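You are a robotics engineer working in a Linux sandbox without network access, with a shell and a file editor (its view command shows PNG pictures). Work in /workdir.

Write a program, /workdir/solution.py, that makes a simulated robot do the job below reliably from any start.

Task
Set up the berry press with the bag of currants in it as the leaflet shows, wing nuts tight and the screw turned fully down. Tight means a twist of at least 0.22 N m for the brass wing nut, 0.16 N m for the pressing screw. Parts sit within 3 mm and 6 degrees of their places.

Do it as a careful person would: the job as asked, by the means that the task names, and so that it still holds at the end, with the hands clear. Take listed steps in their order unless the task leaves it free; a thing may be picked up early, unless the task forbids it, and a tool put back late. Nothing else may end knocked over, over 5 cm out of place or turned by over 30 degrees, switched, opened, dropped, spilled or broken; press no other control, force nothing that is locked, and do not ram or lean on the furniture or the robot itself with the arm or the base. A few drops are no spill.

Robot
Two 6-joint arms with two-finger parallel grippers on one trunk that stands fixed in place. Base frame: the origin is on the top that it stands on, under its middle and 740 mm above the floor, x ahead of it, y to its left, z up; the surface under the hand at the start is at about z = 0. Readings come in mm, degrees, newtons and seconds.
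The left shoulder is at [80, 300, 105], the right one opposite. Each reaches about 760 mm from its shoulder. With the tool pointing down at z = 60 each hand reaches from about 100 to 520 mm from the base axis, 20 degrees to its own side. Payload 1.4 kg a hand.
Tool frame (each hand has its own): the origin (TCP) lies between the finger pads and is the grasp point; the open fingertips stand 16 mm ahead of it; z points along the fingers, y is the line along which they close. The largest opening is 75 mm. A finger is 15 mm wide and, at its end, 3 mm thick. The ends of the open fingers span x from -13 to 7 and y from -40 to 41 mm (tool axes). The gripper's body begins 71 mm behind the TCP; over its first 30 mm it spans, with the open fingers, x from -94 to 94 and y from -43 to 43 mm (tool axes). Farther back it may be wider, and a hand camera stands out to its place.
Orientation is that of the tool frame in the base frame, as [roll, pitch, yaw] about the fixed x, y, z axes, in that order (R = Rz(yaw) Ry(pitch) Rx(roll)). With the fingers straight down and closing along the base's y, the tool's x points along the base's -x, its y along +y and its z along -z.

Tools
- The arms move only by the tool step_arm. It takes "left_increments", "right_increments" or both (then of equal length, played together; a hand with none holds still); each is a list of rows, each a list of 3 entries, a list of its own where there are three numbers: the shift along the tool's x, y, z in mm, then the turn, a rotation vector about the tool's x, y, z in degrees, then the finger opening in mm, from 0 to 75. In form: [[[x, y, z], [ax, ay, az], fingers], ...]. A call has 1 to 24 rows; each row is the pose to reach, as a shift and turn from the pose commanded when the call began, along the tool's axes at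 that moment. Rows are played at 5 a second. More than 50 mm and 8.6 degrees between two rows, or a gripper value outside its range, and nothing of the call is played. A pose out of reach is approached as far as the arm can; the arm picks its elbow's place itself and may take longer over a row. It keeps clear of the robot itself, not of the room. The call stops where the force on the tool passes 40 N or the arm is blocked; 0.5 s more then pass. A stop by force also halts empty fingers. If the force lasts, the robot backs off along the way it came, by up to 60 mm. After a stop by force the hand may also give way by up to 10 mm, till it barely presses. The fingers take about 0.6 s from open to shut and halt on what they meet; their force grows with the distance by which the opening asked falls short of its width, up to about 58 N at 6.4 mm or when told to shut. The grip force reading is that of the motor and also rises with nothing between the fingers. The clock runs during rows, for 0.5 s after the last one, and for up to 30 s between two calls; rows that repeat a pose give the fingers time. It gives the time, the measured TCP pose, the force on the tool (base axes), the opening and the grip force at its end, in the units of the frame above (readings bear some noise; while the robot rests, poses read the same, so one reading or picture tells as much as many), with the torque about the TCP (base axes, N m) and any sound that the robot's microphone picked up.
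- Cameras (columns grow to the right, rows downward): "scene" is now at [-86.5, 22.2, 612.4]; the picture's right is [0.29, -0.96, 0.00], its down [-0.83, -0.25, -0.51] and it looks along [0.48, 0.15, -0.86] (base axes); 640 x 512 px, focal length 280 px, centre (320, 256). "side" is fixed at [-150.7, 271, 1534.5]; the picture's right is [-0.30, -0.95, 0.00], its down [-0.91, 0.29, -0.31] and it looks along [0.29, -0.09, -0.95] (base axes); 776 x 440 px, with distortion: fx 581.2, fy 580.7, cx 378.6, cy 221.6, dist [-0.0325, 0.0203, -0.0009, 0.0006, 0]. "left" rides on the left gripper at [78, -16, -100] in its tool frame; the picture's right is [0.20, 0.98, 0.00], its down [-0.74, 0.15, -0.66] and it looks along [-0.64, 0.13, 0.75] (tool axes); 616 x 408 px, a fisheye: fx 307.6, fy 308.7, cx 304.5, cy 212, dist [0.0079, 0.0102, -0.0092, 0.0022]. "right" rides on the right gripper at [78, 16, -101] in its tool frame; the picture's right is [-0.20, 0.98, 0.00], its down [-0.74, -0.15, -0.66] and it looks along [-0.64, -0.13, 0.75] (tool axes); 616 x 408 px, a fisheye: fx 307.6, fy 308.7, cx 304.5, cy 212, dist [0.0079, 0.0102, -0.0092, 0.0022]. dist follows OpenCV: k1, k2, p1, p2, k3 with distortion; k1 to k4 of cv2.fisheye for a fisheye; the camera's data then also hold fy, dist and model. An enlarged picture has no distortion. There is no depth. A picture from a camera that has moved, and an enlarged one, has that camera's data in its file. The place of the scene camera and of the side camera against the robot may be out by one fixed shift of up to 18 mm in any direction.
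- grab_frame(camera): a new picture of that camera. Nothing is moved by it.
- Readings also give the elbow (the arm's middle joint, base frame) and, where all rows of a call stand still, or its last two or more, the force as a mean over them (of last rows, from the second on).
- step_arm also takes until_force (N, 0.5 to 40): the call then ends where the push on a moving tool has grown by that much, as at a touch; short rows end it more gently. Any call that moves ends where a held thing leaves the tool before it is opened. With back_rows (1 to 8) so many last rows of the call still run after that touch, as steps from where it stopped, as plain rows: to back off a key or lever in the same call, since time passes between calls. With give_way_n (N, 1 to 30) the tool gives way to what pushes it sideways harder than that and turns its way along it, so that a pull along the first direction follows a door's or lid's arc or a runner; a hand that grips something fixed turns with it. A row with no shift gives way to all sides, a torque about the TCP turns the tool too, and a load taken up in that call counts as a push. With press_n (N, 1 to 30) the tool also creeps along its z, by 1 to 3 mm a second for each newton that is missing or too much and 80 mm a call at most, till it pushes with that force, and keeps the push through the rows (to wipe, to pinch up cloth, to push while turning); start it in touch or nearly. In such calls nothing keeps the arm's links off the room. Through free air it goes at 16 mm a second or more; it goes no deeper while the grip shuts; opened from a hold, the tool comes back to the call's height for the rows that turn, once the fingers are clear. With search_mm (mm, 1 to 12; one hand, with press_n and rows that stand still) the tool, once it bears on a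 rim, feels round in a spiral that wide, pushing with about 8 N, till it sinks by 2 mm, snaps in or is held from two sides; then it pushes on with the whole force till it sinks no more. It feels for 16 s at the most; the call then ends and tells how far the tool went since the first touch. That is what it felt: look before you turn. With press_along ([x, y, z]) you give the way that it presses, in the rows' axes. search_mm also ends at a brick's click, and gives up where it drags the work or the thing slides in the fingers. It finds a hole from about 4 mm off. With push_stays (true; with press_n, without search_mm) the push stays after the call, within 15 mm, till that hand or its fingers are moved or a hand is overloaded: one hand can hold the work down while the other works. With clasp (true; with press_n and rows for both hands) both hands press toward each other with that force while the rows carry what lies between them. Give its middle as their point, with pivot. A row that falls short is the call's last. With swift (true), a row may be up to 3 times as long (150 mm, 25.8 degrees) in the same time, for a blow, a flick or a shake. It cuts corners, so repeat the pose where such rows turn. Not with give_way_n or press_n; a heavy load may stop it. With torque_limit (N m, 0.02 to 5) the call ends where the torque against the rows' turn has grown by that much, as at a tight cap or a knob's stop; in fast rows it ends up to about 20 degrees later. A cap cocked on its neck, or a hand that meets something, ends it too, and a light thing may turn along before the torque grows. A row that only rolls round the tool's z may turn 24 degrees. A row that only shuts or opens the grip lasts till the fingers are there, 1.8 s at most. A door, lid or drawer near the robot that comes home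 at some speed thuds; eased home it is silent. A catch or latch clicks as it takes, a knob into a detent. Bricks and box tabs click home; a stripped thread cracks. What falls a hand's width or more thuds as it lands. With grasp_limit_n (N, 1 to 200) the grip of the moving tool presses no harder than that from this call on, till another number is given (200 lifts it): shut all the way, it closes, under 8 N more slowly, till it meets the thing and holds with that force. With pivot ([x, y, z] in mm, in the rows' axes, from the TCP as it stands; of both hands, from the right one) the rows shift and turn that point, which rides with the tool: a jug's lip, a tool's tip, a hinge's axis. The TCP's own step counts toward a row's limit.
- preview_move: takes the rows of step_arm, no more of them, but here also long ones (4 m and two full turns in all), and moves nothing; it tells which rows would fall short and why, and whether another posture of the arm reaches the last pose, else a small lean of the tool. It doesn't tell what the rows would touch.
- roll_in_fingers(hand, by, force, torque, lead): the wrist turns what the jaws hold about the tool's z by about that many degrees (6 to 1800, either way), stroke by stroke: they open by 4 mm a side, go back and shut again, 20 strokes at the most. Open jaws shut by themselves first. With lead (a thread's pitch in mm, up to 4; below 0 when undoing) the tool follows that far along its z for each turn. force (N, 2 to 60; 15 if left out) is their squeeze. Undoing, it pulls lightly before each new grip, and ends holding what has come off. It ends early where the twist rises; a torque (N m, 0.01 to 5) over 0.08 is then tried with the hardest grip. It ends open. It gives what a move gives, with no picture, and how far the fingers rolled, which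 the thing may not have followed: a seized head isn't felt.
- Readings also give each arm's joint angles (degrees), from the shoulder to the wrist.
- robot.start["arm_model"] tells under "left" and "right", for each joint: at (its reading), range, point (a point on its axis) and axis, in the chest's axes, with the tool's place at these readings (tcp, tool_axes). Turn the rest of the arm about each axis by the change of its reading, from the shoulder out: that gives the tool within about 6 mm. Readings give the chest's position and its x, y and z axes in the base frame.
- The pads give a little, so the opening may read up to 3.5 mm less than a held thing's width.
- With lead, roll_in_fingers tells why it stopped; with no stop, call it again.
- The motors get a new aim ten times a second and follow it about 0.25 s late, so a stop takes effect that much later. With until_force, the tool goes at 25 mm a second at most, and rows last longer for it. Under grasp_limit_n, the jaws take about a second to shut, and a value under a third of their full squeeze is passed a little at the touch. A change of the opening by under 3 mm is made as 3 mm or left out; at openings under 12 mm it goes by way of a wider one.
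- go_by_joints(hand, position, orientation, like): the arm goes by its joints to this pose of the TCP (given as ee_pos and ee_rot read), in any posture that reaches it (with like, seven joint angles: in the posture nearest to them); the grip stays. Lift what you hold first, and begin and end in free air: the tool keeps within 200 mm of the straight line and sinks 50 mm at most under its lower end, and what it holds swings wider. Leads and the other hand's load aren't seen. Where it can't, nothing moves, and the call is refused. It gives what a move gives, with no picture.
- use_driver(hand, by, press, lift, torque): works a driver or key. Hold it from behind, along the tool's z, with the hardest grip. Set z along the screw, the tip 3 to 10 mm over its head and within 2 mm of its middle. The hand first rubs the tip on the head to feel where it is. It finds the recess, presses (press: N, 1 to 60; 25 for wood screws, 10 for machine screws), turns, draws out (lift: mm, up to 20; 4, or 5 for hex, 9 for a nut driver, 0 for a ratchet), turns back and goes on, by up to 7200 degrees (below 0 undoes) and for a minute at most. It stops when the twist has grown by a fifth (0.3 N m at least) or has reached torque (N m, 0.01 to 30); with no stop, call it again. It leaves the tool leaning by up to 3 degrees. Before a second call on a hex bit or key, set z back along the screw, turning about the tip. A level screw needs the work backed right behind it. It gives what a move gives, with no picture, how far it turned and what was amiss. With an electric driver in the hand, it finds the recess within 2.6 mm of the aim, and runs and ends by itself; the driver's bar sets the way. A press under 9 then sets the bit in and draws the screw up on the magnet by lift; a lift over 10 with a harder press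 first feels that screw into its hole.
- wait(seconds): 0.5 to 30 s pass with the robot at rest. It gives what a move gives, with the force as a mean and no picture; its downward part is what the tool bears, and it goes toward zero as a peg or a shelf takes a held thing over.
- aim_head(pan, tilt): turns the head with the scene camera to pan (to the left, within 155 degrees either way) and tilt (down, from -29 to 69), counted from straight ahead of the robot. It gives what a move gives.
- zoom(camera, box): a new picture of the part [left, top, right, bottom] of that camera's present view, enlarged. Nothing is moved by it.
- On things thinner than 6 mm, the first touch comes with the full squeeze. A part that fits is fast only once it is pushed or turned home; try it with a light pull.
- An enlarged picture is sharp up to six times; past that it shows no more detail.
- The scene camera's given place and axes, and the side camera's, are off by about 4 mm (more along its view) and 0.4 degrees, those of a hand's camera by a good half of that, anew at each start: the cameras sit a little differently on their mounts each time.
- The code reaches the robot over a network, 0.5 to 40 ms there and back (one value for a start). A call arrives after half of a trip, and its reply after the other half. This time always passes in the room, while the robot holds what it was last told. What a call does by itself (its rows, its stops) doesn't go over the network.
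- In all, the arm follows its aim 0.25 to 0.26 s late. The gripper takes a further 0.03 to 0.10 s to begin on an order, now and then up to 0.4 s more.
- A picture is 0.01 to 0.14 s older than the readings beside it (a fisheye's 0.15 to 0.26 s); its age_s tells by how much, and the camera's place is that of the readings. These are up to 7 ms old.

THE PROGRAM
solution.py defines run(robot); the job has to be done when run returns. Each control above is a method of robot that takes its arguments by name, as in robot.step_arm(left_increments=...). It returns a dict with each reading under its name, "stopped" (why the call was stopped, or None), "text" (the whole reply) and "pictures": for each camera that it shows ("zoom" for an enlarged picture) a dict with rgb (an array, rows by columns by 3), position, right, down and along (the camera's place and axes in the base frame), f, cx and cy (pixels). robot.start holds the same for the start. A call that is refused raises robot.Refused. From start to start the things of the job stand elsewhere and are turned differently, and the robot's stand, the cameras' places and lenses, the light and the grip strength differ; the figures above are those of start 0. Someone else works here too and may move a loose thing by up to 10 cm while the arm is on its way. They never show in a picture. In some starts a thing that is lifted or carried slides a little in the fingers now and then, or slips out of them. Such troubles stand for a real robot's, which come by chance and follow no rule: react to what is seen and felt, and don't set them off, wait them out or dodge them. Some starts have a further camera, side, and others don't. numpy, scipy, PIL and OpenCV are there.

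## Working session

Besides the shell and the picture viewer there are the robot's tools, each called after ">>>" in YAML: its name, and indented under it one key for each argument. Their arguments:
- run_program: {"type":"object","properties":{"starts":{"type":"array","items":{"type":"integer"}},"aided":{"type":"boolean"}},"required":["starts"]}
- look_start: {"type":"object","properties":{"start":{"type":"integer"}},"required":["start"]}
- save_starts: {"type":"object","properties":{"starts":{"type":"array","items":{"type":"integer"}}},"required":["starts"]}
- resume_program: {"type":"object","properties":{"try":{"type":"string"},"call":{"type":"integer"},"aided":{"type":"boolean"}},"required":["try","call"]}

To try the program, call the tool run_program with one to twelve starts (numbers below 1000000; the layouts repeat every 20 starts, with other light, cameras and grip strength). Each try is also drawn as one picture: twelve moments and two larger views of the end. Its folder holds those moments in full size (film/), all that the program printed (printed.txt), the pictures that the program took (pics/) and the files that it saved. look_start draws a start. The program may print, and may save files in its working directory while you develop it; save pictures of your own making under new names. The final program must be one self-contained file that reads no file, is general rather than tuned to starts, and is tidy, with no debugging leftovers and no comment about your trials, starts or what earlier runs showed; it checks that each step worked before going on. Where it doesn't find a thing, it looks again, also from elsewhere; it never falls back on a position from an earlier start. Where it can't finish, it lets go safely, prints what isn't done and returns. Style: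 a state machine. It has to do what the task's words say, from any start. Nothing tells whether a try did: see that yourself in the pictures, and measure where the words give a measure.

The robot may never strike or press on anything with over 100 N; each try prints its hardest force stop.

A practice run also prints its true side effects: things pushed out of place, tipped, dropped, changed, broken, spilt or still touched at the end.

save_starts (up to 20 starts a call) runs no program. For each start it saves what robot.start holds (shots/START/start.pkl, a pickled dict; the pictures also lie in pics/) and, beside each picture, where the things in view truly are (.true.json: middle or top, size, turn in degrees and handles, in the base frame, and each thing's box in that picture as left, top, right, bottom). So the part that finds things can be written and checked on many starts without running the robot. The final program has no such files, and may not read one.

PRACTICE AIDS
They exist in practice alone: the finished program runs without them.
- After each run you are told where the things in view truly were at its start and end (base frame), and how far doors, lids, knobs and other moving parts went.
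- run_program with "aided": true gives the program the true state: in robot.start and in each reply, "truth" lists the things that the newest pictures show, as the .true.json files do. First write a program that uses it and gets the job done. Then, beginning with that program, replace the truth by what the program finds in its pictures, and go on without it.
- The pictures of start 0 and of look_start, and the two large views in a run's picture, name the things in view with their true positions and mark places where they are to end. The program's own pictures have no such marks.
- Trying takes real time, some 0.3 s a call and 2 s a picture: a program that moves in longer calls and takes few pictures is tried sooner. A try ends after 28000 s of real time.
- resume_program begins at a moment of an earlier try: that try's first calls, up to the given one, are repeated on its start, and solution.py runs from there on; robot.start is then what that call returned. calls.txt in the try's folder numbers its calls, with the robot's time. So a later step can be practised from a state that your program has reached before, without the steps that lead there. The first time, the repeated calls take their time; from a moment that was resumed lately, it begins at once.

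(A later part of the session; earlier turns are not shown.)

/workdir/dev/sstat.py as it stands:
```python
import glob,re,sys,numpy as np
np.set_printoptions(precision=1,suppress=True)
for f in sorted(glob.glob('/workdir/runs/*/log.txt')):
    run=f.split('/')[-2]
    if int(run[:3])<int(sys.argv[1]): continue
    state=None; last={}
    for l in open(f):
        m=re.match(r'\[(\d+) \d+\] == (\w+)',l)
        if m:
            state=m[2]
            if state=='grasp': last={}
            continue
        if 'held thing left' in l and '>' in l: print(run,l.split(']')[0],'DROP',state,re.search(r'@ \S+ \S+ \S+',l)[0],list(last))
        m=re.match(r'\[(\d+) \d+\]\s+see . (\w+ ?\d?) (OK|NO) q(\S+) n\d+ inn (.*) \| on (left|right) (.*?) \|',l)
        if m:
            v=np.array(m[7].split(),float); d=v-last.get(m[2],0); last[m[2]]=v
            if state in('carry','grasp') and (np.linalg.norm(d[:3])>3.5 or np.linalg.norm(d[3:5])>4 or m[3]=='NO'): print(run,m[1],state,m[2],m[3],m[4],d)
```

>>> run_program:
  starts: [36,37,38,39,40,41,42,43]

```text
start 36: the program ran to its end; ended at 841 s after 655 calls; force stops 0; side effects: none; picture: runs/034_start36/film.png
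truly, at the start (base frame, mm): wooden drain grid middle [496.0, 114.0, 8.0], turned -16.0 degrees; stave basket half middle [170.0, 106.0, 45.0], turned -127.0 degrees; stave basket half middle [319.0, 269.0, 45.0], turned -61.0 degrees; brass-headed pin middle [270.0, -369.0, 47.0], turned -108.0 degrees; brass-headed pin middle [252.0, -422.0, 47.0], turned -108.0 degrees; tied bag of currants middle [514.0, -37.0, 37.0], turned 104.0 degrees; green pressing disc middle [185.0, -113.0, 14.0], turned 16.0 degrees; green yoke middle [495.0, -471.0, 9.0], turned -24.0 degrees; brass wing nut middle [520.0, -267.0, 11.0], turned 73.0 degrees; brass wing nut middle [165.0, -361.0, 11.0], turned -90.0 degrees; pressing screw middle [270.0, -255.0, 10.0], turned 174.0 degrees; pin holder middle [297.0, -408.0, 20.0], turned -108.0 degrees; must basin middle [690.0, 430.0, 43.0], turned -90.0 degrees; berry press leaflet middle [704.0, -39.0, 133.0], turned -92.0 degrees
truly, at the end (base frame, mm): wooden drain grid middle [350.0, -49.0, 38.0], turned -85.0 degrees; stave basket half middle [350.0, -77.0, 81.0], turned 90.0 degrees; stave basket half middle [350.0, -24.0, 81.0], turned -90.0 degrees; brass-headed pin middle [271.0, -370.0, 47.0], turned -95.0 degrees; brass-headed pin middle [278.0, -51.0, 94.0], turned -47.0 degrees; tied bag of currants middle [514.0, -37.0, 37.0], turned 104.0 degrees; green pressing disc middle [185.0, -113.0, 14.0], turned 16.0 degrees; green yoke middle [495.0, -471.0, 9.0], turned -24.0 degrees; brass wing nut middle [520.0, -267.0, 11.0], turned 73.0 degrees; brass wing nut middle [165.0, -361.0, 11.0], turned -90.0 degrees; pressing screw middle [270.0, -255.0, 10.0], turned 174.0 degrees
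front pin: the pin has slipped out of the fingers
front pin: the pin does not go into its place
back pin: the pin is not to be seen
back pin: the pin has slipped out of the fingers
back pin: the pin is not to be seen
back pin: the pin is not to be seen
back pin: the pin is not to be seen
back pin: the pin is not to be seen
back pin: the pin is not to be seen
back pin: the pin is not to be seen
Not done: back pin, bag, disc, yoke, left nut, right nut, screw
done 4 {'front pin': 2, 'back pin': 8} {'left half': 2, 'right half': 2} sim 841 wall 1073 calls 655 rss 427

start 37: the program ran to its end; ended at 1122 s after 816 calls; force stops 0; side effects: none; picture: runs/034_start37/film.png
truly, at the start (base frame, mm): wooden drain grid middle [453.0, 608.0, 8.0], turned -165.0 degrees; stave basket half middle [257.0, 413.0, 45.0], turned -101.0 degrees; stave basket half middle [177.0, 573.0, 45.0], turned 31.0 degrees; brass-headed pin middle [281.0, -122.0, 47.0], turned -88.0 degrees; brass-headed pin middle [283.0, -178.0, 47.0], turned -88.0 degrees; tied bag of currants middle [513.0, 381.0, 37.0], turned -86.0 degrees; green pressing disc middle [144.0, 83.0, 14.0], turned 2.0 degrees; green yoke middle [478.0, 45.0, 9.0], turned -121.0 degrees; brass wing nut middle [324.0, -18.0, 11.0], turned 102.0 degrees; brass wing nut middle [335.0, -314.0, 11.0], turned -104.0 degrees; pressing screw middle [418.0, -190.0, 10.0], turned 106.0 degrees; pin holder middle [320.0, -149.0, 20.0], turned -88.0 degrees
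truly, at the end (base frame, mm): wooden drain grid middle [351.0, 201.0, 38.0], turned 90.0 degrees; stave basket half middle [351.0, 174.0, 81.0], turned 90.0 degrees; stave basket half middle [351.0, 226.0, 81.0], turned -91.0 degrees; brass-headed pin middle [279.0, 201.0, 94.0], turned -44.0 degrees; brass-headed pin middle [423.0, 199.0, 94.0], turned -29.0 degrees; tied bag of currants middle [350.0, 200.0, 83.0], turned -117.0 degrees; green pressing disc middle [350.0, 199.0, 112.0], turned 45.0 degrees; green yoke middle [350.0, 201.0, 153.0], turned -90.0 degrees; brass wing nut middle [350.0, 300.0, 169.0], turned 175.0 degrees; brass wing nut middle [350.0, 100.0, 169.0], turned -145.0 degrees; pressing screw middle [350.0, 201.0, 170.0], turned 130.0 degrees
The press is set up.
done 11 {} {'left half': 2, 'right half': 1} sim 1122 wall 1499 calls 816 rss 367

start 38: the program ran to its end; ended at 1159 s after 830 calls; force stops 0; side effects: none; picture: runs/034_start38/film.png
truly, at the start (base frame, mm): wooden drain grid middle [437.0, 581.0, 8.0], turned -64.0 degrees; stave basket half middle [261.0, 304.0, 45.0], turned 157.0 degrees; stave basket half middle [244.0, 563.0, 45.0], turned -158.0 degrees; brass-headed pin middle [270.0, -199.0, 47.0], turned -74.0 degrees; brass-headed pin middle [286.0, -253.0, 47.0], turned -74.0 degrees; tied bag of currants middle [453.0, 422.0, 37.0], turned -72.0 degrees; green pressing disc middle [134.0, 120.0, 14.0], turned 145.0 degrees; green yoke middle [526.0, -183.0, 9.0], turned 17.0 degrees; brass wing nut middle [89.0, -49.0, 11.0], turned -72.0 degrees; brass wing nut middle [474.0, 275.0, 11.0], turned -149.0 degrees; pressing screw middle [498.0, -47.0, 10.0], turned 104.0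 degrees; pin holder middle [315.0, -216.0, 20.0], turned -74.0 degrees; berry press leaflet middle [706.0, 221.0, 133.0], turned -87.0 degrees
truly, at the end (base frame, mm): wooden drain grid middle [350.0, 150.0, 38.0], turned -90.0 degrees; stave basket half middle [351.0, 124.0, 81.0], turned 90.0 degrees; stave basket half middle [351.0, 176.0, 81.0], turned -90.0 degrees; brass-headed pin middle [279.0, 150.0, 94.0], turned -47.0 degrees; brass-headed pin middle [422.0, 150.0, 94.0], turned 11.0 degrees; tied bag of currants middle [351.0, 150.0, 83.0], turned -117.0 degrees; green pressing disc middle [350.0, 150.0, 112.0], turned 174.0 degrees; green yoke middle [350.0, 150.0, 153.0], turned 90.0 degrees; brass wing nut middle [350.0, 250.0, 169.0], turned -21.0 degrees; brass wing nut middle [350.0, 50.0, 169.0], turned 154.0 degrees; pressing screw middle [350.0, 150.0, 170.0], turned 14.0 degrees
back pin: the pin does not go into its place
screw: the screw does not go into its place
The press is set up.
done 11 {'back pin': 1, 'screw': 1} {'left half': 1, 'yoke': 1} sim 1159 wall 1532 calls 830 rss 385

start 39: the program ran to its end; ended at 1373 s after 970 calls; force stops 0; side effects: none; picture: runs/034_start39/film.png
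truly, at the start (base frame, mm): wooden drain grid middle [351.0, 345.0, 8.0], turned 18.0 degrees; stave basket half middle [325.0, 136.0, 45.0], turned 58.0 degrees; stave basket half middle [148.0, 74.0, 45.0], turned 178.0 degrees; brass-headed pin middle [309.0, -334.0, 47.0], turned -103.0 degrees; brass-headed pin middle [296.0, -389.0, 47.0], turned -103.0 degrees; tied bag of currants middle [501.0, 163.0, 37.0], turned -133.0 degrees; green pressing disc middle [151.0, -83.0, 14.0], turned 81.0 degrees; green yoke middle [441.0, -364.0, 9.0], turned -87.0 degrees; brass wing nut middle [555.0, -18.0, 11.0], turned 43.0 degrees; brass wing nut middle [223.0, -253.0, 11.0], turned -149.0 degrees; pressing screw middle [511.0, -159.0, 10.0], turned -36.0 degrees; pin holder middle [340.0, -370.0, 20.0], turned -103.0 degrees; must basin middle [690.0, 430.0, 43.0], turned -90.0 degrees; berry press leaflet middle [704.0, -66.0, 133.0], turned -90.0 degrees
truly, at the end (base frame, mm): wooden drain grid middle [350.0, -49.0, 38.0], turned -90.0 degrees; stave basket half middle [350.0, -75.0, 81.0], turned 91.0 degrees; stave basket half middle [348.0, -23.0, 81.0], turned -89.0 degrees; brass-headed pin middle [421.0, -48.0, 94.0], turned -101.0 degrees; brass-headed pin middle [277.0, -51.0, 94.0], turned -62.0 degrees; tied bag of currants middle [349.0, -50.0, 83.0], turned -163.0 degrees; green pressing disc middle [350.0, -50.0, 112.0], turned 113.0 degrees; green yoke middle [350.0, -50.0, 153.0], turned -90.0 degrees; brass wing nut middle [350.0, 50.0, 169.0], turned 53.0 degrees; brass wing nut middle [350.0, -150.0, 169.0], turned 170.0 degrees; pressing screw middle [350.0, -50.0, 170.0], turned 76.0 degrees
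back pin: the pin has slipped out of the fingers
back pin: the pin is not to be seen
back pin: the pin is not to be seen
back pin: the pin is not to be seen
back pin: the pin is not to be seen
back pin: the pin is not to be seen
The press is set up.
done 11 {'back pin': 6} {'yoke': 1} sim 1373 wall 1669 calls 970 rss 402

start 40: the program ran to its end; ended at 605 s after 410 calls; force stops 0; side effects: none; picture: runs/034_start40/film.png
truly, at the start (base frame, mm): wooden drain grid middle [413.0, 452.0, 8.0], turned -98.0 degrees; stave basket half middle [258.0, 351.0, 45.0], turned 93.0 degrees; stave basket half middle [253.0, 495.0, 45.0], turned 85.0 degrees; brass-headed pin middle [248.0, -223.0, 47.0], turned -80.0 degrees; brass-headed pin middle [258.0, -279.0, 47.0], turned -80.0 degrees; tied bag of currants middle [484.0, 250.0, 37.0], turned 4.0 degrees; green pressing disc middle [298.0, -83.0, 14.0], turned 94.0 degrees; green yoke middle [535.0, -211.0, 9.0], turned -88.0 degrees; brass wing nut middle [68.0, -123.0, 11.0], turned 105.0 degrees; brass wing nut middle [414.0, -279.0, 11.0], turned 6.0 degrees; pressing screw middle [510.0, -7.0, 10.0], turned -31.0 degrees; pin holder middle [291.0, -245.0, 20.0], turned -80.0 degrees; berry press leaflet middle [703.0, 104.0, 133.0], turned -90.0 degrees
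truly, at the end (base frame, mm): wooden drain grid middle [349.0, 150.0, 38.0], turned 90.0 degrees; stave basket half middle [216.0, 275.0, 34.0], turned 1.0 degrees; stave basket half middle [350.0, 176.0, 81.0], turned -90.0 degrees; brass-headed pin middle [248.0, -223.0, 47.0], turned -80.0 degrees; brass-headed pin middle [258.0, -279.0, 47.0], turned -80.0 degrees; tied bag of currants middle [484.0, 250.0, 37.0], turned 4.0 degrees; green pressing disc middle [298.0, -83.0, 14.0], turned 94.0 degrees; green yoke middle [535.0, -211.0, 9.0], turned -88.0 degrees; brass wing nut middle [68.0, -123.0, 11.0], turned 105.0 degrees; brass wing nut middle [414.0, -279.0, 11.0], turned 6.0 degrees; pressing screw middle [510.0, -7.0, 10.0], turned -31.0 degrees
right half: the left arm was stopped: stopped in row 7 (left hand): the held thing left the tool; the commanded pose is now the measured one
right half: the half is not to be seen
right half: the half is not to be seen
right half: the half is not to be seen
right half: the half is not to be seen
right half: the half is not to be seen
right half: the half is not to be seen
right half: the half is not to be seen
Not done: right half, front pin, back pin, bag, disc, yoke, left nut, right nut, screw
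done 2 {'right half': 8} {} sim 605 wall 683 calls 410 rss 366

start 41: the program ran to its end; ended at 1109 s after 737 calls; force stops 0; side effects: none; picture: runs/034_start41/film.png
truly, at the start (base frame, mm): wooden drain grid middle [420.0, 304.0, 8.0], turned 31.0 degrees; stave basket half middle [144.0, 147.0, 45.0], turned 106.0 degrees; stave basket half middle [402.0, 134.0, 45.0], turned -75.0 degrees; brass-headed pin middle [223.0, -505.0, 47.0], turned -54.0 degrees; brass-headed pin middle [256.0, -550.0, 47.0], turned -54.0 degrees; tied bag of currants middle [443.0, -2.0, 37.0], turned 99.0 degrees; green pressing disc middle [216.0, -331.0, 14.0], turned -101.0 degrees; green yoke middle [412.0, -374.0, 9.0], turned -76.0 degrees; brass wing nut middle [184.0, -67.0, 11.0], turned -86.0 degrees; brass wing nut middle [144.0, -160.0, 11.0], turned -130.0 degrees; pressing screw middle [208.0, -235.0, 11.0], turned 177.0 degrees; berry press leaflet middle [627.0, -193.0, 133.0], turned -92.0 degrees; pin holder middle [270.0, -505.0, 20.0], turned -54.0 degrees; must basin middle [640.0, 380.0, 43.0], turned -90.0 degrees
truly, at the end (base frame, mm): wooden drain grid middle [300.0, -100.0, 38.0], turned -90.0 degrees; stave basket half middle [301.0, -126.0, 81.0], turned 90.0 degrees; stave basket half middle [301.0, -73.0, 81.0], turned -90.0 degrees; brass-headed pin middle [229.0, -100.0, 94.0], turned 45.0 degrees; brass-headed pin middle [373.0, -99.0, 94.0], turned -4.0 degrees; tied bag of currants middle [300.0, -100.0, 83.0], turned 85.0 degrees; green pressing disc middle [301.0, -99.0, 112.0], turned -26.0 degrees; green yoke middle [300.0, -100.0, 153.0], turned 90.0 degrees; brass wing nut middle [300.0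, -200.0, 169.0], turned -72.0 degrees; brass wing nut middle [300.0, 0.0, 169.0], turned -51.0 degrees; pressing screw middle [300.0, -100.0, 170.0], turned 93.0 degrees
The press is set up.
done 11 {} {} sim 1109 wall 1436 calls 737 rss 408

start 42: the program ran to its end; ended at 1079 s after 735 calls; force stops 0; side effects: none; picture: runs/034_start42/film.png
truly, at the start (base frame, mm): wooden drain grid middle [334.0, 645.0, 8.0], turned 158.0 degrees; stave basket half middle [243.0, 478.0, 45.0], turned 40.0 degrees; stave basket half middle [166.0, 630.0, 45.0], turned 80.0 degrees; brass-headed pin middle [240.0, -79.0, 47.0], turned -97.0 degrees; brass-headed pin middle [233.0, -134.0, 47.0], turned -97.0 degrees; tied bag of currants middle [518.0, 316.0, 37.0], turned -81.0 degrees; green pressing disc middle [288.0, 42.0, 14.0], turned -19.0 degrees; green yoke middle [418.0, -200.0, 9.0], turned -99.0 degrees; brass wing nut middle [558.0, 195.0, 11.0], turned 147.0 degrees; brass wing nut middle [554.0, -49.0, 11.0], turned -153.0 degrees; pressing screw middle [238.0, -254.0, 10.0], turned 8.0 degrees; pin holder middle [275.0, -111.0, 20.0], turned -97.0 degrees; berry press leaflet middle [716.0, 249.0, 133.0], turned -90.0 degrees
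truly, at the end (base frame, mm): wooden drain grid middle [350.0, 250.0, 38.0], turned 90.0 degrees; stave basket half middle [351.0, 276.0, 81.0], turned -89.0 degrees; stave basket half middle [351.0, 224.0, 81.0], turned 90.0 degrees; brass-headed pin middle [279.0, 250.0, 94.0], turned -44.0 degrees; brass-headed pin middle [422.0, 251.0, 94.0], turned -30.0 degrees; tied bag of currants middle [351.0, 250.0, 83.0], turned -67.0 degrees; green pressing disc middle [350.0, 250.0, 112.0], turned 11.0 degrees; green yoke middle [350.0, 250.0, 153.0], turned -90.0 degrees; brass wing nut middle [350.0, 350.0, 169.0], turned 158.0 degrees; brass wing nut middle [350.0, 150.0, 169.0], turned -130.0 degrees; pressing screw middle [350.0, 250.0, 170.0], turned 128.0 degrees
The press is set up.
done 11 {} {} sim 1079 wall 1385 calls 735 rss 367

start 43: the program ran to its end; ended at 1324 s after 1000 calls; force stops 0; side effects: none; picture: runs/034_start43/film.png
truly, at the start (base frame, mm): wooden drain grid middle [427.0, 254.0, 8.0], turned -73.0 degrees; stave basket half middle [264.0, 232.0, 45.0], turned 56.0 degrees; stave basket half middle [321.0, 458.0, 45.0], turned -28.0 degrees; brass-headed pin middle [192.0, -333.0, 47.0], turned -81.0 degrees; brass-headed pin middle [201.0, -388.0, 47.0], turned -81.0 degrees; tied bag of currants middle [499.0, 80.0, 37.0], turned 71.0 degrees; green pressing disc middle [219.0, -129.0, 14.0], turned -80.0 degrees; green yoke middle [434.0, -194.0, 9.0], turned -106.0 degrees; brass wing nut middle [530.0, -205.0, 11.0], turned -25.0 degrees; brass wing nut middle [207.0, 119.0, 11.0], turned -75.0 degrees; pressing screw middle [308.0, -379.0, 10.0], turned 11.0 degrees; pin holder middle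 [234.0, -354.0, 20.0], turned -81.0 degrees; berry press leaflet middle [694.0, 48.0, 133.0], turned -86.0 degrees; must basin middle [690.0, 530.0, 43.0], turned -90.0 degrees
truly, at the end (base frame, mm): wooden drain grid middle [349.0, 50.0, 38.0], turned -89.0 degrees; stave basket half middle [348.0, 23.0, 81.0], turned 89.0 degrees; stave basket half middle [349.0, 76.0, 81.0], turned -91.0 degrees; brass-headed pin middle [419.0, 48.0, 94.0], turned -75.0 degrees; brass-headed pin middle [276.0, 50.0, 94.0], turned 21.0 degrees; tied bag of currants middle [350.0, 50.0, 83.0], turned 71.0 degrees; green pressing disc middle [349.0, 49.0, 112.0], turned -52.0 degrees; green yoke middle [350.0, 50.0, 153.0], turned -90.0 degrees; brass wing nut middle [350.0, -50.0, 169.0], turned 34.0 degrees; brass wing nut middle [350.0, 150.0, 169.0], turned -36.0 degrees; pressing screw middle [350.0, 50.0, 170.0], turned 115.0 degrees
disc: the left arm was stopped: stopped in row 8 (left hand): the held thing left the tool; the commanded pose is now the measured one
disc: the disc has slipped out of the fingers
screw: the screw does not go into its place
screw: the screw does not go into its place
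screw: the screw does not go into its place
The press is set up.
done 11 {'disc': 2, 'screw': 3} {'left half': 2, 'right half': 2, 'yoke': 1, 'back pin': 2} sim 1324 wall 1710 calls 1000 rss 386
```

```bash
cd /workdir/dev && grep -n "Trouble" ../runs/034_start36/log.txt | head -5; python3 sstat.py 034; W=190 ./lg 034_start36 330 420 "see . (press|half)" | grep -B22 -A42 "Trouble" | head -90 | cut -c1-190
```

```text
460:[270 319] !! Trouble the pin has slipped out of the fingers
524:[299 361] !! Trouble the pin does not go into its place
642:[363 445] !! Trouble the pin is not to be seen
697:[402 489] !! Trouble the pin has slipped out of the fingers
752:[444 545] !! Trouble the pin is not to be seen
034_start36 89 carry half 2 OK 0.68 [-2.4  0.2 -5.2  0.8 -0.2  0.3]
034_start36 115 carry half 1 OK 0.62 [ 1.3  0.  -5.5 -1.7  3.1 -2.3]
034_start36 [270 319 DROP grasp @ 269.2 -366.3 134.3 []
034_start36 [402 489 DROP grasp @ 266.4 -367.1 128.6 []
034_start39 120 carry half 2 OK 0.62 [-1.2 -0.2 -0.8 -0.5  4.5 -0.1]
034_start39 [193 262 DROP grasp @ 304.8 -335.0 131.2 []
034_start39 897 carry screw OK 0.86 [-1.1 -0.8 -1.  -4.1  1.3  0.5]
034_start40 [119 182 DROP carry @ 256.4 293.2 158.9 ['half 2']
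034_start41 473 grasp nut 2 OK 0.63 [ 0.2  0.5 -1.1  0.4  4.6  2.3]
034_start41 641 grasp screw OK 0.64 [-0.1  0.9 -0.6  4.4  0.2 -0.1]
034_start43 301 grasp pin 2 OK 0.92 [ 0.1 -0.2  4.2  0.5 -4.  -0.1]
034_start43 [384 430 DROP carry @ 248.0 -89.7 182.1 ['disc']
034_start43 [397 454 DROP grasp @ 233.5 -114.8 53.7 []
034_start43 816 carry screw OK 0.63 [-1.7  0.4  2.  -8.1 -3.8  0. ]
[350 422] >r 20r 58.4 30.7 -3.6 | 5.6 -14.5 -140.1 g29 @ 124.5 -413.7 158.8 F -0.2 -2.3 2.0 M -0.01 -0.06 0.01 gap 28.3 0.0 
[351 422] see r holder OK q0.87 n159 inn -0.2 -4.5 -3.6 -1.0 0.3 0.2 | at 296.8 -406.3 0.0
[351 422] see r yoke OK q0.55 n19 inn -0.4 0.2 1.8 -1.8 -3.6 -0.1 | at 494.8 -469.2 0.0
[351 422] see r screw OK q0.56 n133 inn 1.7 -4.4 -0.3 1.0 1.4 1.8 | at 266.1 -298.7 6.6
[351 422] see r nut 1 OK q0.76 n108 inn 3.0 -3.2 -0.1 -0.1 -1.4 1.0 | at 167.6 -357.6 0.0
[351 422] see r holder OK q0.86 n159 inn -0.0 -0.6 0.8 -0.3 1.0 0.0 | at 299.0 -405.7 0.0
[351 422] see r pin 2 NO q0.32 n54 inn -2.0 2.5 -4.6 -0.9 -7.2 2.0 | at 254.0 -420.0 6.0
[351 422] see r pin 2 NO | at 272.1 -367.0 6.0
[351 422] identify pin 2 NO
[352 427] >r 22r 434.7 -70.6 -18.9 | 48.1 24.2 138.9 g29 @ -216.4 -694.0 178.4 F 2.2 4.6 -2.5 M 0.03 0.00 0.02 gap 28.3 0.1 
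[353 432] >l 24r 552.0 -184.2 -441.6 | 60.8 13.6 127.7 g22 @ 341.7 222.8 167.6 F 4.9 -0.5 1.9 M -0.04 -0.04 0.00 gap 22.4 0.0 
[354 433] >l 1r -0.0 0.0 0.0 g22 @ 341.7 222.7 167.6 F 3.1 -0.4 1.1 M -0.03 -0.02 -0.04 gap 22.4 0.1 
[355 433] see l bag OK q0.59 n133 inn -0.5 -0.3 -0.3 0.1 0.5 -0.7 | at 513.6 -38.5 0.0
[355 433] identify pin 2 NO
[356 436] >l 8r 34.5 213.0 -9.3 | -3.7 -0.7 -34.7 g22 @ 361.0 438.5 167.6 F -3.1 -1.1 -2.7 M 0.06 0.01 0.07 gap 22.4 0.1 
[357 436] identify pin 2 NO
[358 438] >l 9r 43.4 178.3 -19.7 | -10.4 -1.7 -38.5 g22 @ 258.1 591.7 168.7 F -2.2 -2.4 -2.8 M 0.00 -0.01 -0.03 gap 22.4 0.0 
[359 438] identify pin 2 NO
[360 440] >l 8r 176.9 99.4 -37.1 | -6.4 -0.3 -30.1 g22 @ 80.5 484.8 173.5 F -0.3 1.4 2.0 M 0.00 0.01 0.02 gap 22.4 0.1 
[361 440] identify pin 2 NO
[362 445] >l 19r 42.9 -62.5 -13.6 | 4.6 -18.0 122.9 g22 @ 142.6 439.6 176.5 F 0.5 1.5 1.6 M -0.04 -0.02 0.03 gap 22.4 0.2 
[363 445] identify pin 2 NO
[363 445] !! Trouble the pin is not to be seen
[363 445] == recover | back pin pin 2 wall 666
[364 446] >l 1r -0.0 0.0 0.0 g42 @ 142.7 439.7 176.4 F -0.6 0.1 0.6 M -0.01 0.00 0.05 gap 42.2 0.1 
[365 447] >l 4r -0.9 5.2 -14.0 g42 @ 144.0 441.2 191.4 F -1.0 0.0 -2.6 M 0.04 -0.01 0.02 gap 42.2 0.1 
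[365 447] == plan | back pin pin 2 wall 667
[365 447] == search | back pin pin 2 wall 667
[366 453] >l 23r 439.2 2.1 -13.1 | -52.0 17.6 -144.0 g42 @ -216.3 690.3 178.7 F -2.1 1.6 1.2 M -0.06 -0.04 -0.06 gap 42.2 0.2 
[382 460] identify pin 2 NO
[382 460] == sweep | back pin pin 2 wall 683
[383 465] >r 24r 535.8 195.7 -421.6 | -57.7 35.9 -110.4 g29 @ 337.1 -248.3 155.8 F -1.7 0.6 -2.4 M -0.02 -0.06 0.00 gap 28.3 0.0 
[384 465] see r pin 1 OK q0.85 n24 inn 0.5 0.8 -0.5 0.4 0.5 0.2 | press -71.4 -1.5 53.7 -0.5 -0.8 44.9
[384 465] see r bag OK q0.71 n100 inn 0.0 0.1 -0.3 -0.8 -0.4 0.9 | at 513.5 -38.4 0.0
[384 465] see r grid NO | press 1.1 0.0 28.9 -0.4 0.0 -179.2
[384 465] see r screw OK q0.84 n108 inn -0.6 -1.0 0.1 -1.6 0.1 2.2 | at 266.0 -298.7 6.6
[384 465] see r nut 2 NO q0.54 n24 inn -1.6 0.8 -0.6 2.3 -0.5 -2.0 | at 521.2 -265.0 0.0
[384 465] identify pin 2 NO
[385 468] >r 8r -26.8 -189.2 -44.6 | 3.1 -7.5 28.9 g29 @ 348.5 -445.1 149.7 F -3.2 2.9 -1.3 M -0.05 -0.01 0.00 gap 28.3 0.1 
[386 468] see r holder OK q0.88 n145 inn 0.5 -0.0 0.4 0.4 -0.1 0.3 | at 299.0 -405.9 0.0
[386 468] see r yoke OK q0.71 n134 inn 0.1 0.8 0.7 0.8 -1.1 0.1 | at 496.6 -469.4 0.0
[386 468] see r nut 2 OK q0.67 n71 inn -0.2 0.3 1.0 -0.8 0.7 -0.4 | at 521.8 -264.7 0.0
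[386 468] see r holder OK q0.88 n145 inn 0.1 0.1 -0.1 0.4 -0.1 0.1 | at 298.8 -406.0 0.0
[386 468] see r pin 2 NO | at 253.9 -420.3 6.0
[386 468] see r pin 2 NO | at 271.8 -367.3 6.0
[386 468] identify pin 2 NO
[387 471] >r 9r 12.0 -162.1 -46.9 | 5.7 -12.2 42.5 g29 @ 240.7 -575.2 150.8 F 1.7 -4.4 1.9 M 0.05 0.01 0.06 gap 28.3 0.0 
[388 471] identify pin 2 NO
[389 473] >r 8r 144.6 -130.3 -52.9 | 3.9 -7.7 29.3 g29 @ 74.1 -460.8 153.4 F -0.4 -2.0 0.3 M -0.03 0.02 -0.03 gap 28.3 0.1 
[390 473] identify pin 2 NO
[391 478] >r 23r 49.1 59.9 -11.1 | 9.0 -15.4 -159.8 g29 @ 146.3 -428.2 173.8 F 0.1 -1.2 1.3 M 0.00 -0.01 0.02 gap 28.3 0.0 
[392 478] see r holder OK q0.79 n140 inn 1.1 -2.7 -1.6 -0.6 0.1 0.4 | at 298.6 -406.1 0.0
[392 478] see r screw NO q0.46 n14 inn 0.1 1.1 0.5 -0.7 0.1 -1.0 | at 266.0 -298.7 6.6
[392 478] see r nut 1 OK q0.74 n101 inn -0.9 0.2 -1.2 1.2 -0.1 0.5 | at 167.5 -357.9 0.0
[392 478] see r holder OK q0.79 n142 inn 0.0 -0.4 0.4 -0.3 0.2 0.1 | at 298.8 -405.8 0.0
[392 478] see r pin 2 NO q0.11 n55 inn 0.0 0.3 0.7 -1.3 0.4 0.3 | at 253.9 -420.2 6.0
[392 478] see r pin 2 OK q0.82 n49 inn 0.8 1.3 -0.1 0.4 2.3 1.1 | at 272.0 -366.8 6.0
[392 478] == plan | back pin pin 2 wall 699
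[392 478] == approach | back pin pin 2 right lean 32 w14.8 cost 2.2 final True wall 700
[393 482] >r 12r -125.1 -21.4 51.4 | -9.6 -12.3 77.0 g29 @ 255.8 -364.3 125.0 F -0.4 -1.0 0.5 M 0.00 0.05 0.01 gap 28.3 0.1 
[394 482] see r holder OK q0.81 n286 inn -0.1 -0.9 -0.1 0.1 0.1 0.0 | at 298.1 -405.7 0.0
[394 482] see r pin 2 OK q0.82 n88 inn -0.1 -0.2 -0.4 0.3 0.3 -0.1 | at 271.1 -366.5 6.0
[394 482] == grasp | back pin pin 2 wall 703
[395 483] >r 4r 4.5 0.1 20.2 | -0.3 -0.2 0.8 g29 @ 261.7 -365.3 105.1 F 0.7 -0.7 1.6 M -0.03 0.04 0.01 gap 28.3 0.0 
[396 483] see r holder OK q0.74 n326 inn 1.7 -0.2 -0.1 -0.1 -0.1 -0.5 | at 297.7 -406.6 0.0
[396 483] see r pin 2 OK q0.83 n94 inn 0.0 -0.3 0.3 0.0 -0.8 0.2 | at 271.1 -367.4 6.0
[397 485] >r 4r 4.0 -1.1 17.4 | 0.1 -0.3 0.4 g29 @ 264.7 -369.1 87.7 F 0.6 -0.2 1.0 M 0.01 0.04 -0.06 gap 28.3 0.1 
[398 485] see r holder OK q0.80 n245 inn -0.6 -0.4 0.3 -0.0 0.2 0.4 | at 297.6 -406.5 0.0
[398 485] see r pin 2 OK q0.78 n109 inn -0.2 -0.3 -0.0 -0.1 -0.1 1.2 | at 270.9 -367.4 6.0
[399 486] >r 2r -0.1 1.1 -0.2 | -0.1 -0.1 -0.3 g29 @ 265.2 -367.9 87.5 F -1.0 0.2 -0.5 M -0.02 -0.01 -0.03 gap 28.3 0.0 
[400 486] see r holder OK q0.74 n293 inn -1.0 0.0 0.2 -0.0 0.3 0.5 | at 297.7 -406.3 0.0
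[400 486] see r pin 2 OK q0.80 n105 inn 0.5 -0.0 -0.3 -0.1 -0.2 -0.5 | at 271.0 -367.3 6.0
[401 487] >r 3r 0.0 -0.0 0.0 g0 grasp_limit_n=60 @ 266.0 -367.7 87.4 F -0.8 0.1 0.8 M 0.01 0.00 0.01 gap 13.4 59.8 
[402 489] >r 6r -21.6 1.3 -39.5 g0 @ 266.4 -367.1 128.6 F -0.2 0.0 0.2 M -0.02 -0.02 0.01 gap 0.0 40.7 STOP 5 (right hand): the held thing left the tool; the commanded pose is now the measur
[402 489] !! Trouble the pin has slipped out of the fingers
[402 489] == recover | back pin pin 2 wall 710
[403 491] > wait r seconds=1 @ 266.3 -367.1 128.6 F -0.3 -0.5 0.1 M 0.00 -0.04 0.02 gap 0.0 40.6 
[403 491] == hunt | back pin pin 2 wall 711
[404 495] >r 19r 246.6 -485.8 -210.7 | 59.0 -9.4 83.7 g0 @ -215.0 -695.1 180.1 F 4.0 4.7 -2.8 M -0.03 0.03 0.05 gap 0.0 40.9 
[405 495] identify pin 2 NO
[405 495] == plan | back pin pin 2 wall 714
[405 495] == search | back pin pin 2 wall 714
```

```bash
cd /workdir/dev && for r in 034_start38 034_start43; do W=170 ./lg $r 600 1000 "see . (press|yoke)" | grep -B14 -m1 "screw does not" | cut -c1-170; done; W=170 ./lg 034_start37 60 260 "see . (press|grid)" | grep -A4 "== \(check\|release\)" | cut -c1-150 | grep -v "^--" | head -60
```

```text
[738 1055] >l 4r -18.6 -0.4 6.6 | -0.6 -1.9 -14.6 g0 @ 354.0 164.3 219.4 F 2.0 1.4 -1.5 M 0.01 0.00 -0.03 gap 13.8 53.0 
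[739 1055] see l screw OK q0.75 n213 inn -0.0 1.0 0.9 0.1 -0.1 -0.0 | press 0.3 3.8 175.3 -0.6 0.6 -164.5
[739 1055] == fit | screw screw wall 1384
[740 1057] >l 4r -5.6 0.2 8.4 | -0.2 0.4 0.6 g0 @ 354.2 162.3 208.6 F 1.8 1.6 -0.6 M 0.04 0.06 -0.01 gap 13.8 53.0 
[741 1057] see l screw OK q0.77 n215 inn -0.1 -0.2 0.0 -0.0 0.0 0.0 | press 0.3 1.6 164.8 -0.5 0.4 -164.8
[742 1058] >l 5r 1.4 -0.1 -0.3 | -0.1 0.3 0.5 g0 @ 355.1 161.2 209.9 F 1.6 1.3 -0.7 M 0.07 0.04 0.00 gap 13.8 53.1 
[743 1058] see l screw OK q0.77 n213 inn 0.4 -0.0 0.0 -0.0 0.0 -0.0 | press 1.4 0.4 166.1 -0.2 0.4 -165.0
[744 1060] >l 4r -9.5 -0.4 7.8 | -0.2 0.3 0.3 g0 until_force=14 @ 354.5 163.1 204.7 F -2.3 -0.2 -2.5 M 0.25 0.06 -0.02 gap 13.8 53.0 STOP 4 (left hand): force
[745 1060] see l screw OK q0.78 n214 inn -0.2 0.1 0.1 0.3 0.1 0.0 | press 1.7 2.2 161.1 0.7 0.6 -164.7
[746 1061] >l 3r -6.4 -0.1 7.3 | -1.0 0.4 0.2 g0 until_force=14 @ 354.5 164.1 203.4 F -2.2 0.3 -1.4 M 0.23 0.09 -0.05 gap 13.8 52.8 STOP 3 (left hand): force
[747 1061] see l screw OK q0.78 n212 inn 0.2 0.6 -0.0 0.8 0.0 -0.0 | press 2.2 2.8 159.7 1.0 0.4 -164.6
[748 1062] >l 4r -6.7 0.4 8.5 | -1.2 0.2 0.1 g0 until_force=14 @ 354.6 164.2 203.5 F -4.7 0.4 4.5 M 0.97 0.17 0.20 gap 13.8 52.5 STOP 3 (left hand): force
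[749 1062] see l screw OK q0.78 n212 inn -0.1 0.7 -0.5 1.1 0.1 0.0 | press 2.5 1.4 159.7 0.6 -1.4 -164.7
[750 1065] >l 7r 11.6 1.4 -10.8 | -0.4 0.5 -0.8 g0 @ 354.0 164.9 212.3 F -0.4 -0.5 -3.7 M 0.04 -0.07 0.01 gap 13.8 53.0 
[750 1065] !! Trouble the screw does not go into its place
[824 1156] see r screw OK q0.62 n209 inn -0.0 0.1 -0.2 -0.1 0.0 0.2 | at 94.3 -140.2 25.7
[825 1157] >r 7r 2.2 -2.5 33.3 | -7.3 4.6 -0.8 g0 @ 91.1 -43.8 56.4 F 0.2 0.3 -1.8 M 0.03 0.07 0.00 gap 11.3 56.4 right hand out of reach, approached as far as the arm ca
[826 1157] see r screw OK q0.63 n208 inn 0.1 0.1 -0.2 -0.1 -0.0 0.2 | at 94.3 -140.2 25.6
[827 1158] >r 7r 2.3 -2.6 33.3 | -7.3 4.6 -0.7 g0 @ 91.1 -43.8 56.4 F -0.3 -0.2 -1.8 M 0.05 0.07 -0.04 gap 11.3 55.4 right hand out of reach, approached as far as the arm
[828 1158] see r screw OK q0.63 n208 inn -0.1 0.1 -0.2 -0.2 -0.0 0.0 | at 94.3 -140.3 25.6
[829 1159] >r 7r 2.2 -2.6 33.4 | -7.4 4.7 -0.7 g0 @ 91.1 -43.9 56.4 F 0.7 -1.0 -1.1 M 0.04 0.06 -0.02 gap 11.3 55.9 right hand out of reach, approached as far as the arm 
[830 1159] see r screw OK q0.62 n208 inn 0.0 -0.0 -0.0 -0.0 0.0 0.1 | at 94.3 -140.4 25.6
[831 1160] >r 7r 2.2 -2.7 33.4 | -7.4 4.7 -0.7 g0 @ 91.1 -43.9 56.3 F -0.8 1.0 -2.1 M 0.05 0.05 -0.06 gap 11.3 56.5 right hand out of reach, approached as far as the arm 
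[832 1160] see r screw OK q0.63 n208 inn -0.0 0.2 -0.1 -0.1 -0.0 0.0 | at 94.3 -140.4 25.5
[833 1160] >r 7r 2.2 -2.7 33.4 | -7.4 4.6 -0.8 g0 @ 91.1 -43.9 56.3 F -0.3 -0.7 -1.7 M 0.03 0.05 0.00 gap 11.3 56.0 right hand out of reach, approached as far as the arm 
[834 1160] see r screw OK q0.63 n209 inn -0.0 0.0 -0.1 -0.0 0.0 0.1 | at 94.3 -140.4 25.5
[835 1161] >r 7r 2.2 -2.7 33.4 | -7.4 4.7 -0.8 g0 @ 91.1 -43.9 56.3 F -0.9 0.2 -1.0 M 0.04 0.05 -0.03 gap 11.3 55.5 right hand out of reach, approached as far as the arm 
[836 1161] see r screw OK q0.63 n209 inn -0.0 0.0 -0.1 -0.0 0.0 0.0 | at 94.3 -140.5 25.5
[837 1162] >r 4r -0.2 -0.3 -0.3 g0 @ 91.1 -44.0 56.3 F -0.1 -1.2 -1.3 M 0.08 0.09 -0.04 gap 11.3 56.2 
[837 1162] !! Trouble the screw does not go into its place
[78 118] == release | grid grid wall 151
[79 119] >l 1r -0.0 0.0 -0.0 g71 @ 327.6 206.4 55.4 F 1.9 -0.6 0.9 M 0.07 0.00 -0.03 gap 70.6 0.0 
[80 121] >l 5r -5.1 -0.4 -39.5 | 0.2 0.2 -0.0 g71 @ 331.1 212.8 94.2 F -0.3 -0.8 -1.3 M 0.05 -0.04 0.03 gap 70.6 0.1 
[80 121] == check | grid grid wall 154
[81 121] == plan | left half grid wall 156
[81 121] == approach | left half half 2 left lean 16 w6.4 cost 1.0 final True wall 156
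[82 127] >l 24r 315.6 -169.8 -144.6 | -46.8 1.0 -164.2 g22 @ 158.7 554.2 141.6 F -1.6 -3.4 -2.8 M -0.02 0.00 -0.01 gap 21.8 0.0 
[83 128] >l 2r -15.8 16.9 10.9 | -1.4 -1.3 -7.6 g22 @ 145.8 573.8 136.7 F -0.4 -2.1 -0.3 M -0.05 -0.02 -0.02 gap 21.8 0.0 
[101 146] == release | left half half 2 wall 195
[102 148] >l 1r -0.0 0.0 0.0 g22 @ 377.8 249.7 130.8 F -0.1 0.3 -0.3 M 0.01 0.01 -0.01 gap 22.2 0.1 
[103 150] >l 5r -4.6 0.5 -39.4 | -0.1 0.0 0.1 g22 @ 374.7 252.0 169.9 F -1.7 -0.9 -1.5 M 0.07 -0.02 0.03 gap 22.2 0.1 
[103 150] == check | left half half 2 wall 198
[104 150] see l half 2 OK q0.73 n510 inn -0.4 0.2 0.0 -0.5 -0.1 0.4 | press 0.8 0.6 36.2 -0.3 -0.4 90.1
[104 150] == plan | right half half 2 wall 199
[104 150] == approach | right half half 1 left lean 16 w6.4 cost 4.7 final False wall 201
[105 154] >l 11r 226.5 71.0 -25.4 | -15.3 0.5 -54.2 g22 @ 224.3 433.7 135.8 F -0.1 1.3 1.0 M -0.05 0.03 0.04 gap 22.2 0.1 
[119 166] == release | right half half 1 wall 222
[120 167] >l 1r 0.0 -0.0 0.0 g22 @ 201.2 578.8 98.6 F 0.9 1.1 0.1 M -0.02 0.04 0.06 gap 22.2 0.0 
[121 168] >l 5r -5.8 -1.2 -39.3 | 0.1 0.1 0.1 g22 @ 197.6 578.8 137.3 F 0.9 -0.7 -2.5 M 0.04 0.01 0.04 gap 22.2 0.0 
[122 168] see l half 1 OK q0.64 n818 inn -0.8 1.9 0.4 -0.1 -0.2 0.1 | at 205.7 525.5 0.3
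[122 168] == plan | right half half 1 wall 225
[164 209] == release | right half half 1 wall 301
[165 210] >l 1r 0.0 0.0 0.0 g22 @ 318.9 163.0 133.3 F 1.1 -0.7 0.1 M -0.04 0.00 -0.03 gap 22.2 0.0 
[166 211] >l 5r -8.0 1.4 -39.7 | -0.6 -0.0 -0.2 g22 @ 312.5 169.2 171.5 F 0.0 0.8 -1.6 M -0.03 -0.03 -0.03 gap 22.2 0.0 
[166 211] == check | right half half 1 wall 303
[167 211] see l half 2 OK q0.65 n763 inn -0.4 0.6 -0.4 -0.2 -0.4 0.2 | press 0.1 3.0 36.1 0.0 0.1 91.9
[167 211] see l half 1 OK q0.68 n718 inn 3.6 -1.6 -0.9 0.1 -0.4 -1.7 | press 0.9 1.2 35.2 -0.2 -0.4 -90.0
[167 211] == plan | front pin half 1 wall 305
[167 211] == approach | left half half 2 left lean 16 w6.4 cost 1.1 final True wall 305
[187 225] == release | left half half 2 wall 334
[188 226] >l 1r -0.0 0.0 0.0 g22 @ 377.6 246.9 131.2 F -1.1 -0.1 -0.9 M 0.06 -0.06 0.01 gap 22.2 0.0 
[189 228] >l 5r -5.2 -1.4 -39.6 | 0.9 -0.2 -0.1 g22 @ 372.0 248.8 170.1 F -0.8 -0.5 -1.5 M 0.01 -0.01 -0.01 gap 22.2 0.0 
[189 228] == check | left half half 2 wall 336
[190 228] see l half 1 OK q0.68 n597 inn 1.1 0.0 0.8 0.4 -0.4 0.3 | press 0.7 0.4 35.5 -0.1 -0.6 -89.9
[190 228] see l half 2 OK q0.73 n549 inn 3.2 -1.2 -0.2 -0.5 -0.1 0.4 | press 0.7 0.3 35.9 -0.3 -0.4 90.1
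[190 228] == plan | front pin half 2 wall 337
[190 228] == approach | front pin pin 2 left lean 32 w14.8 cost 1.4 final True wall 337
[217 259] == release | front pin pin 2 wall 394
[218 260] >l 1r 0.0 0.0 0.0 g29 @ 273.3 202.4 141.8 F 1.2 0.4 1.6 M -0.01 0.09 0.01 gap 28.5 0.2 
[219 261] >l 5r -10.5 -0.9 -38.7 | 0.2 -0.1 0.2 g29 @ 265.0 203.7 180.1 F 1.2 0.9 -1.2 M -0.04 -0.03 -0.04 gap 28.5 0.2 
[219 261] == check | front pin pin 2 wall 396
[220 261] see l half 1 OK q0.71 n645 inn 0.1 0.5 -0.7 -0.0 0.1 -0.0 | press 2.0 -1.0 35.4 -0.0 -0.4 -90.4
[220 261] see l half 2 OK q0.65 n721 inn -0.2 -0.2 -0.2 0.0 0.2 -0.1 | press 1.6 0.3 35.6 -0.2 -0.2 90.7
[220 261] see l pin 2 OK q0.68 n86 inn 1.5 0.2 -0.7 -0.8 0.1 -0.4 | press -71.2 -2.0 52.7 -0.7 0.0 -15.3
[221 264] >l 8r -14.0 25.4 -15.2 | 3.9 16.5 -32.5 g29 @ 276.2 229.5 200.7 F -0.5 -1.4 -0.3 M 0.02 -0.06 -0.02 gap 28.5 0.0 
[252 284] == release | right half half 1 wall 450
[253 286] >l 1r 0.0 0.0 -0.0 g22 @ 321.9 161.4 132.1 F -0.3 -0.4 -1.3 M -0.05 -0.01 -0.03 gap 22.2 0.1 
[254 287] >l 5r -4.5 1.5 -39.9 | -1.1 0.0 -0.2 g22 @ 317.4 165.7 171.2 F 0.0 0.6 -2.0 M 0.00 0.05 -0.04 gap 22.2 0.1 
[254 287] == check | right half half 1 wall 452
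[255 287] see l half 2 OK q0.64 n737 inn 0.1 -0.2 -0.8 -0.1 -0.2 0.1 | press 0.5 4.0 35.6 -0.0 -0.1 93.8
[255 287] see l pin 2 OK q0.50 n91 inn -0.2 -0.2 -1.0 0.1 0.6 1.6 | press -71.8 -2.2 52.8 -0.7 -0.0 -15.1
[255 287] see l half 1 OK q0.64 n665 inn 4.3 -1.7 -0.9 0.2 -0.3 -0.7 | press 0.3 2.2 35.2 -0.0 -0.4 -86.9
[255 287] == plan | back pin half 1 wall 454
```

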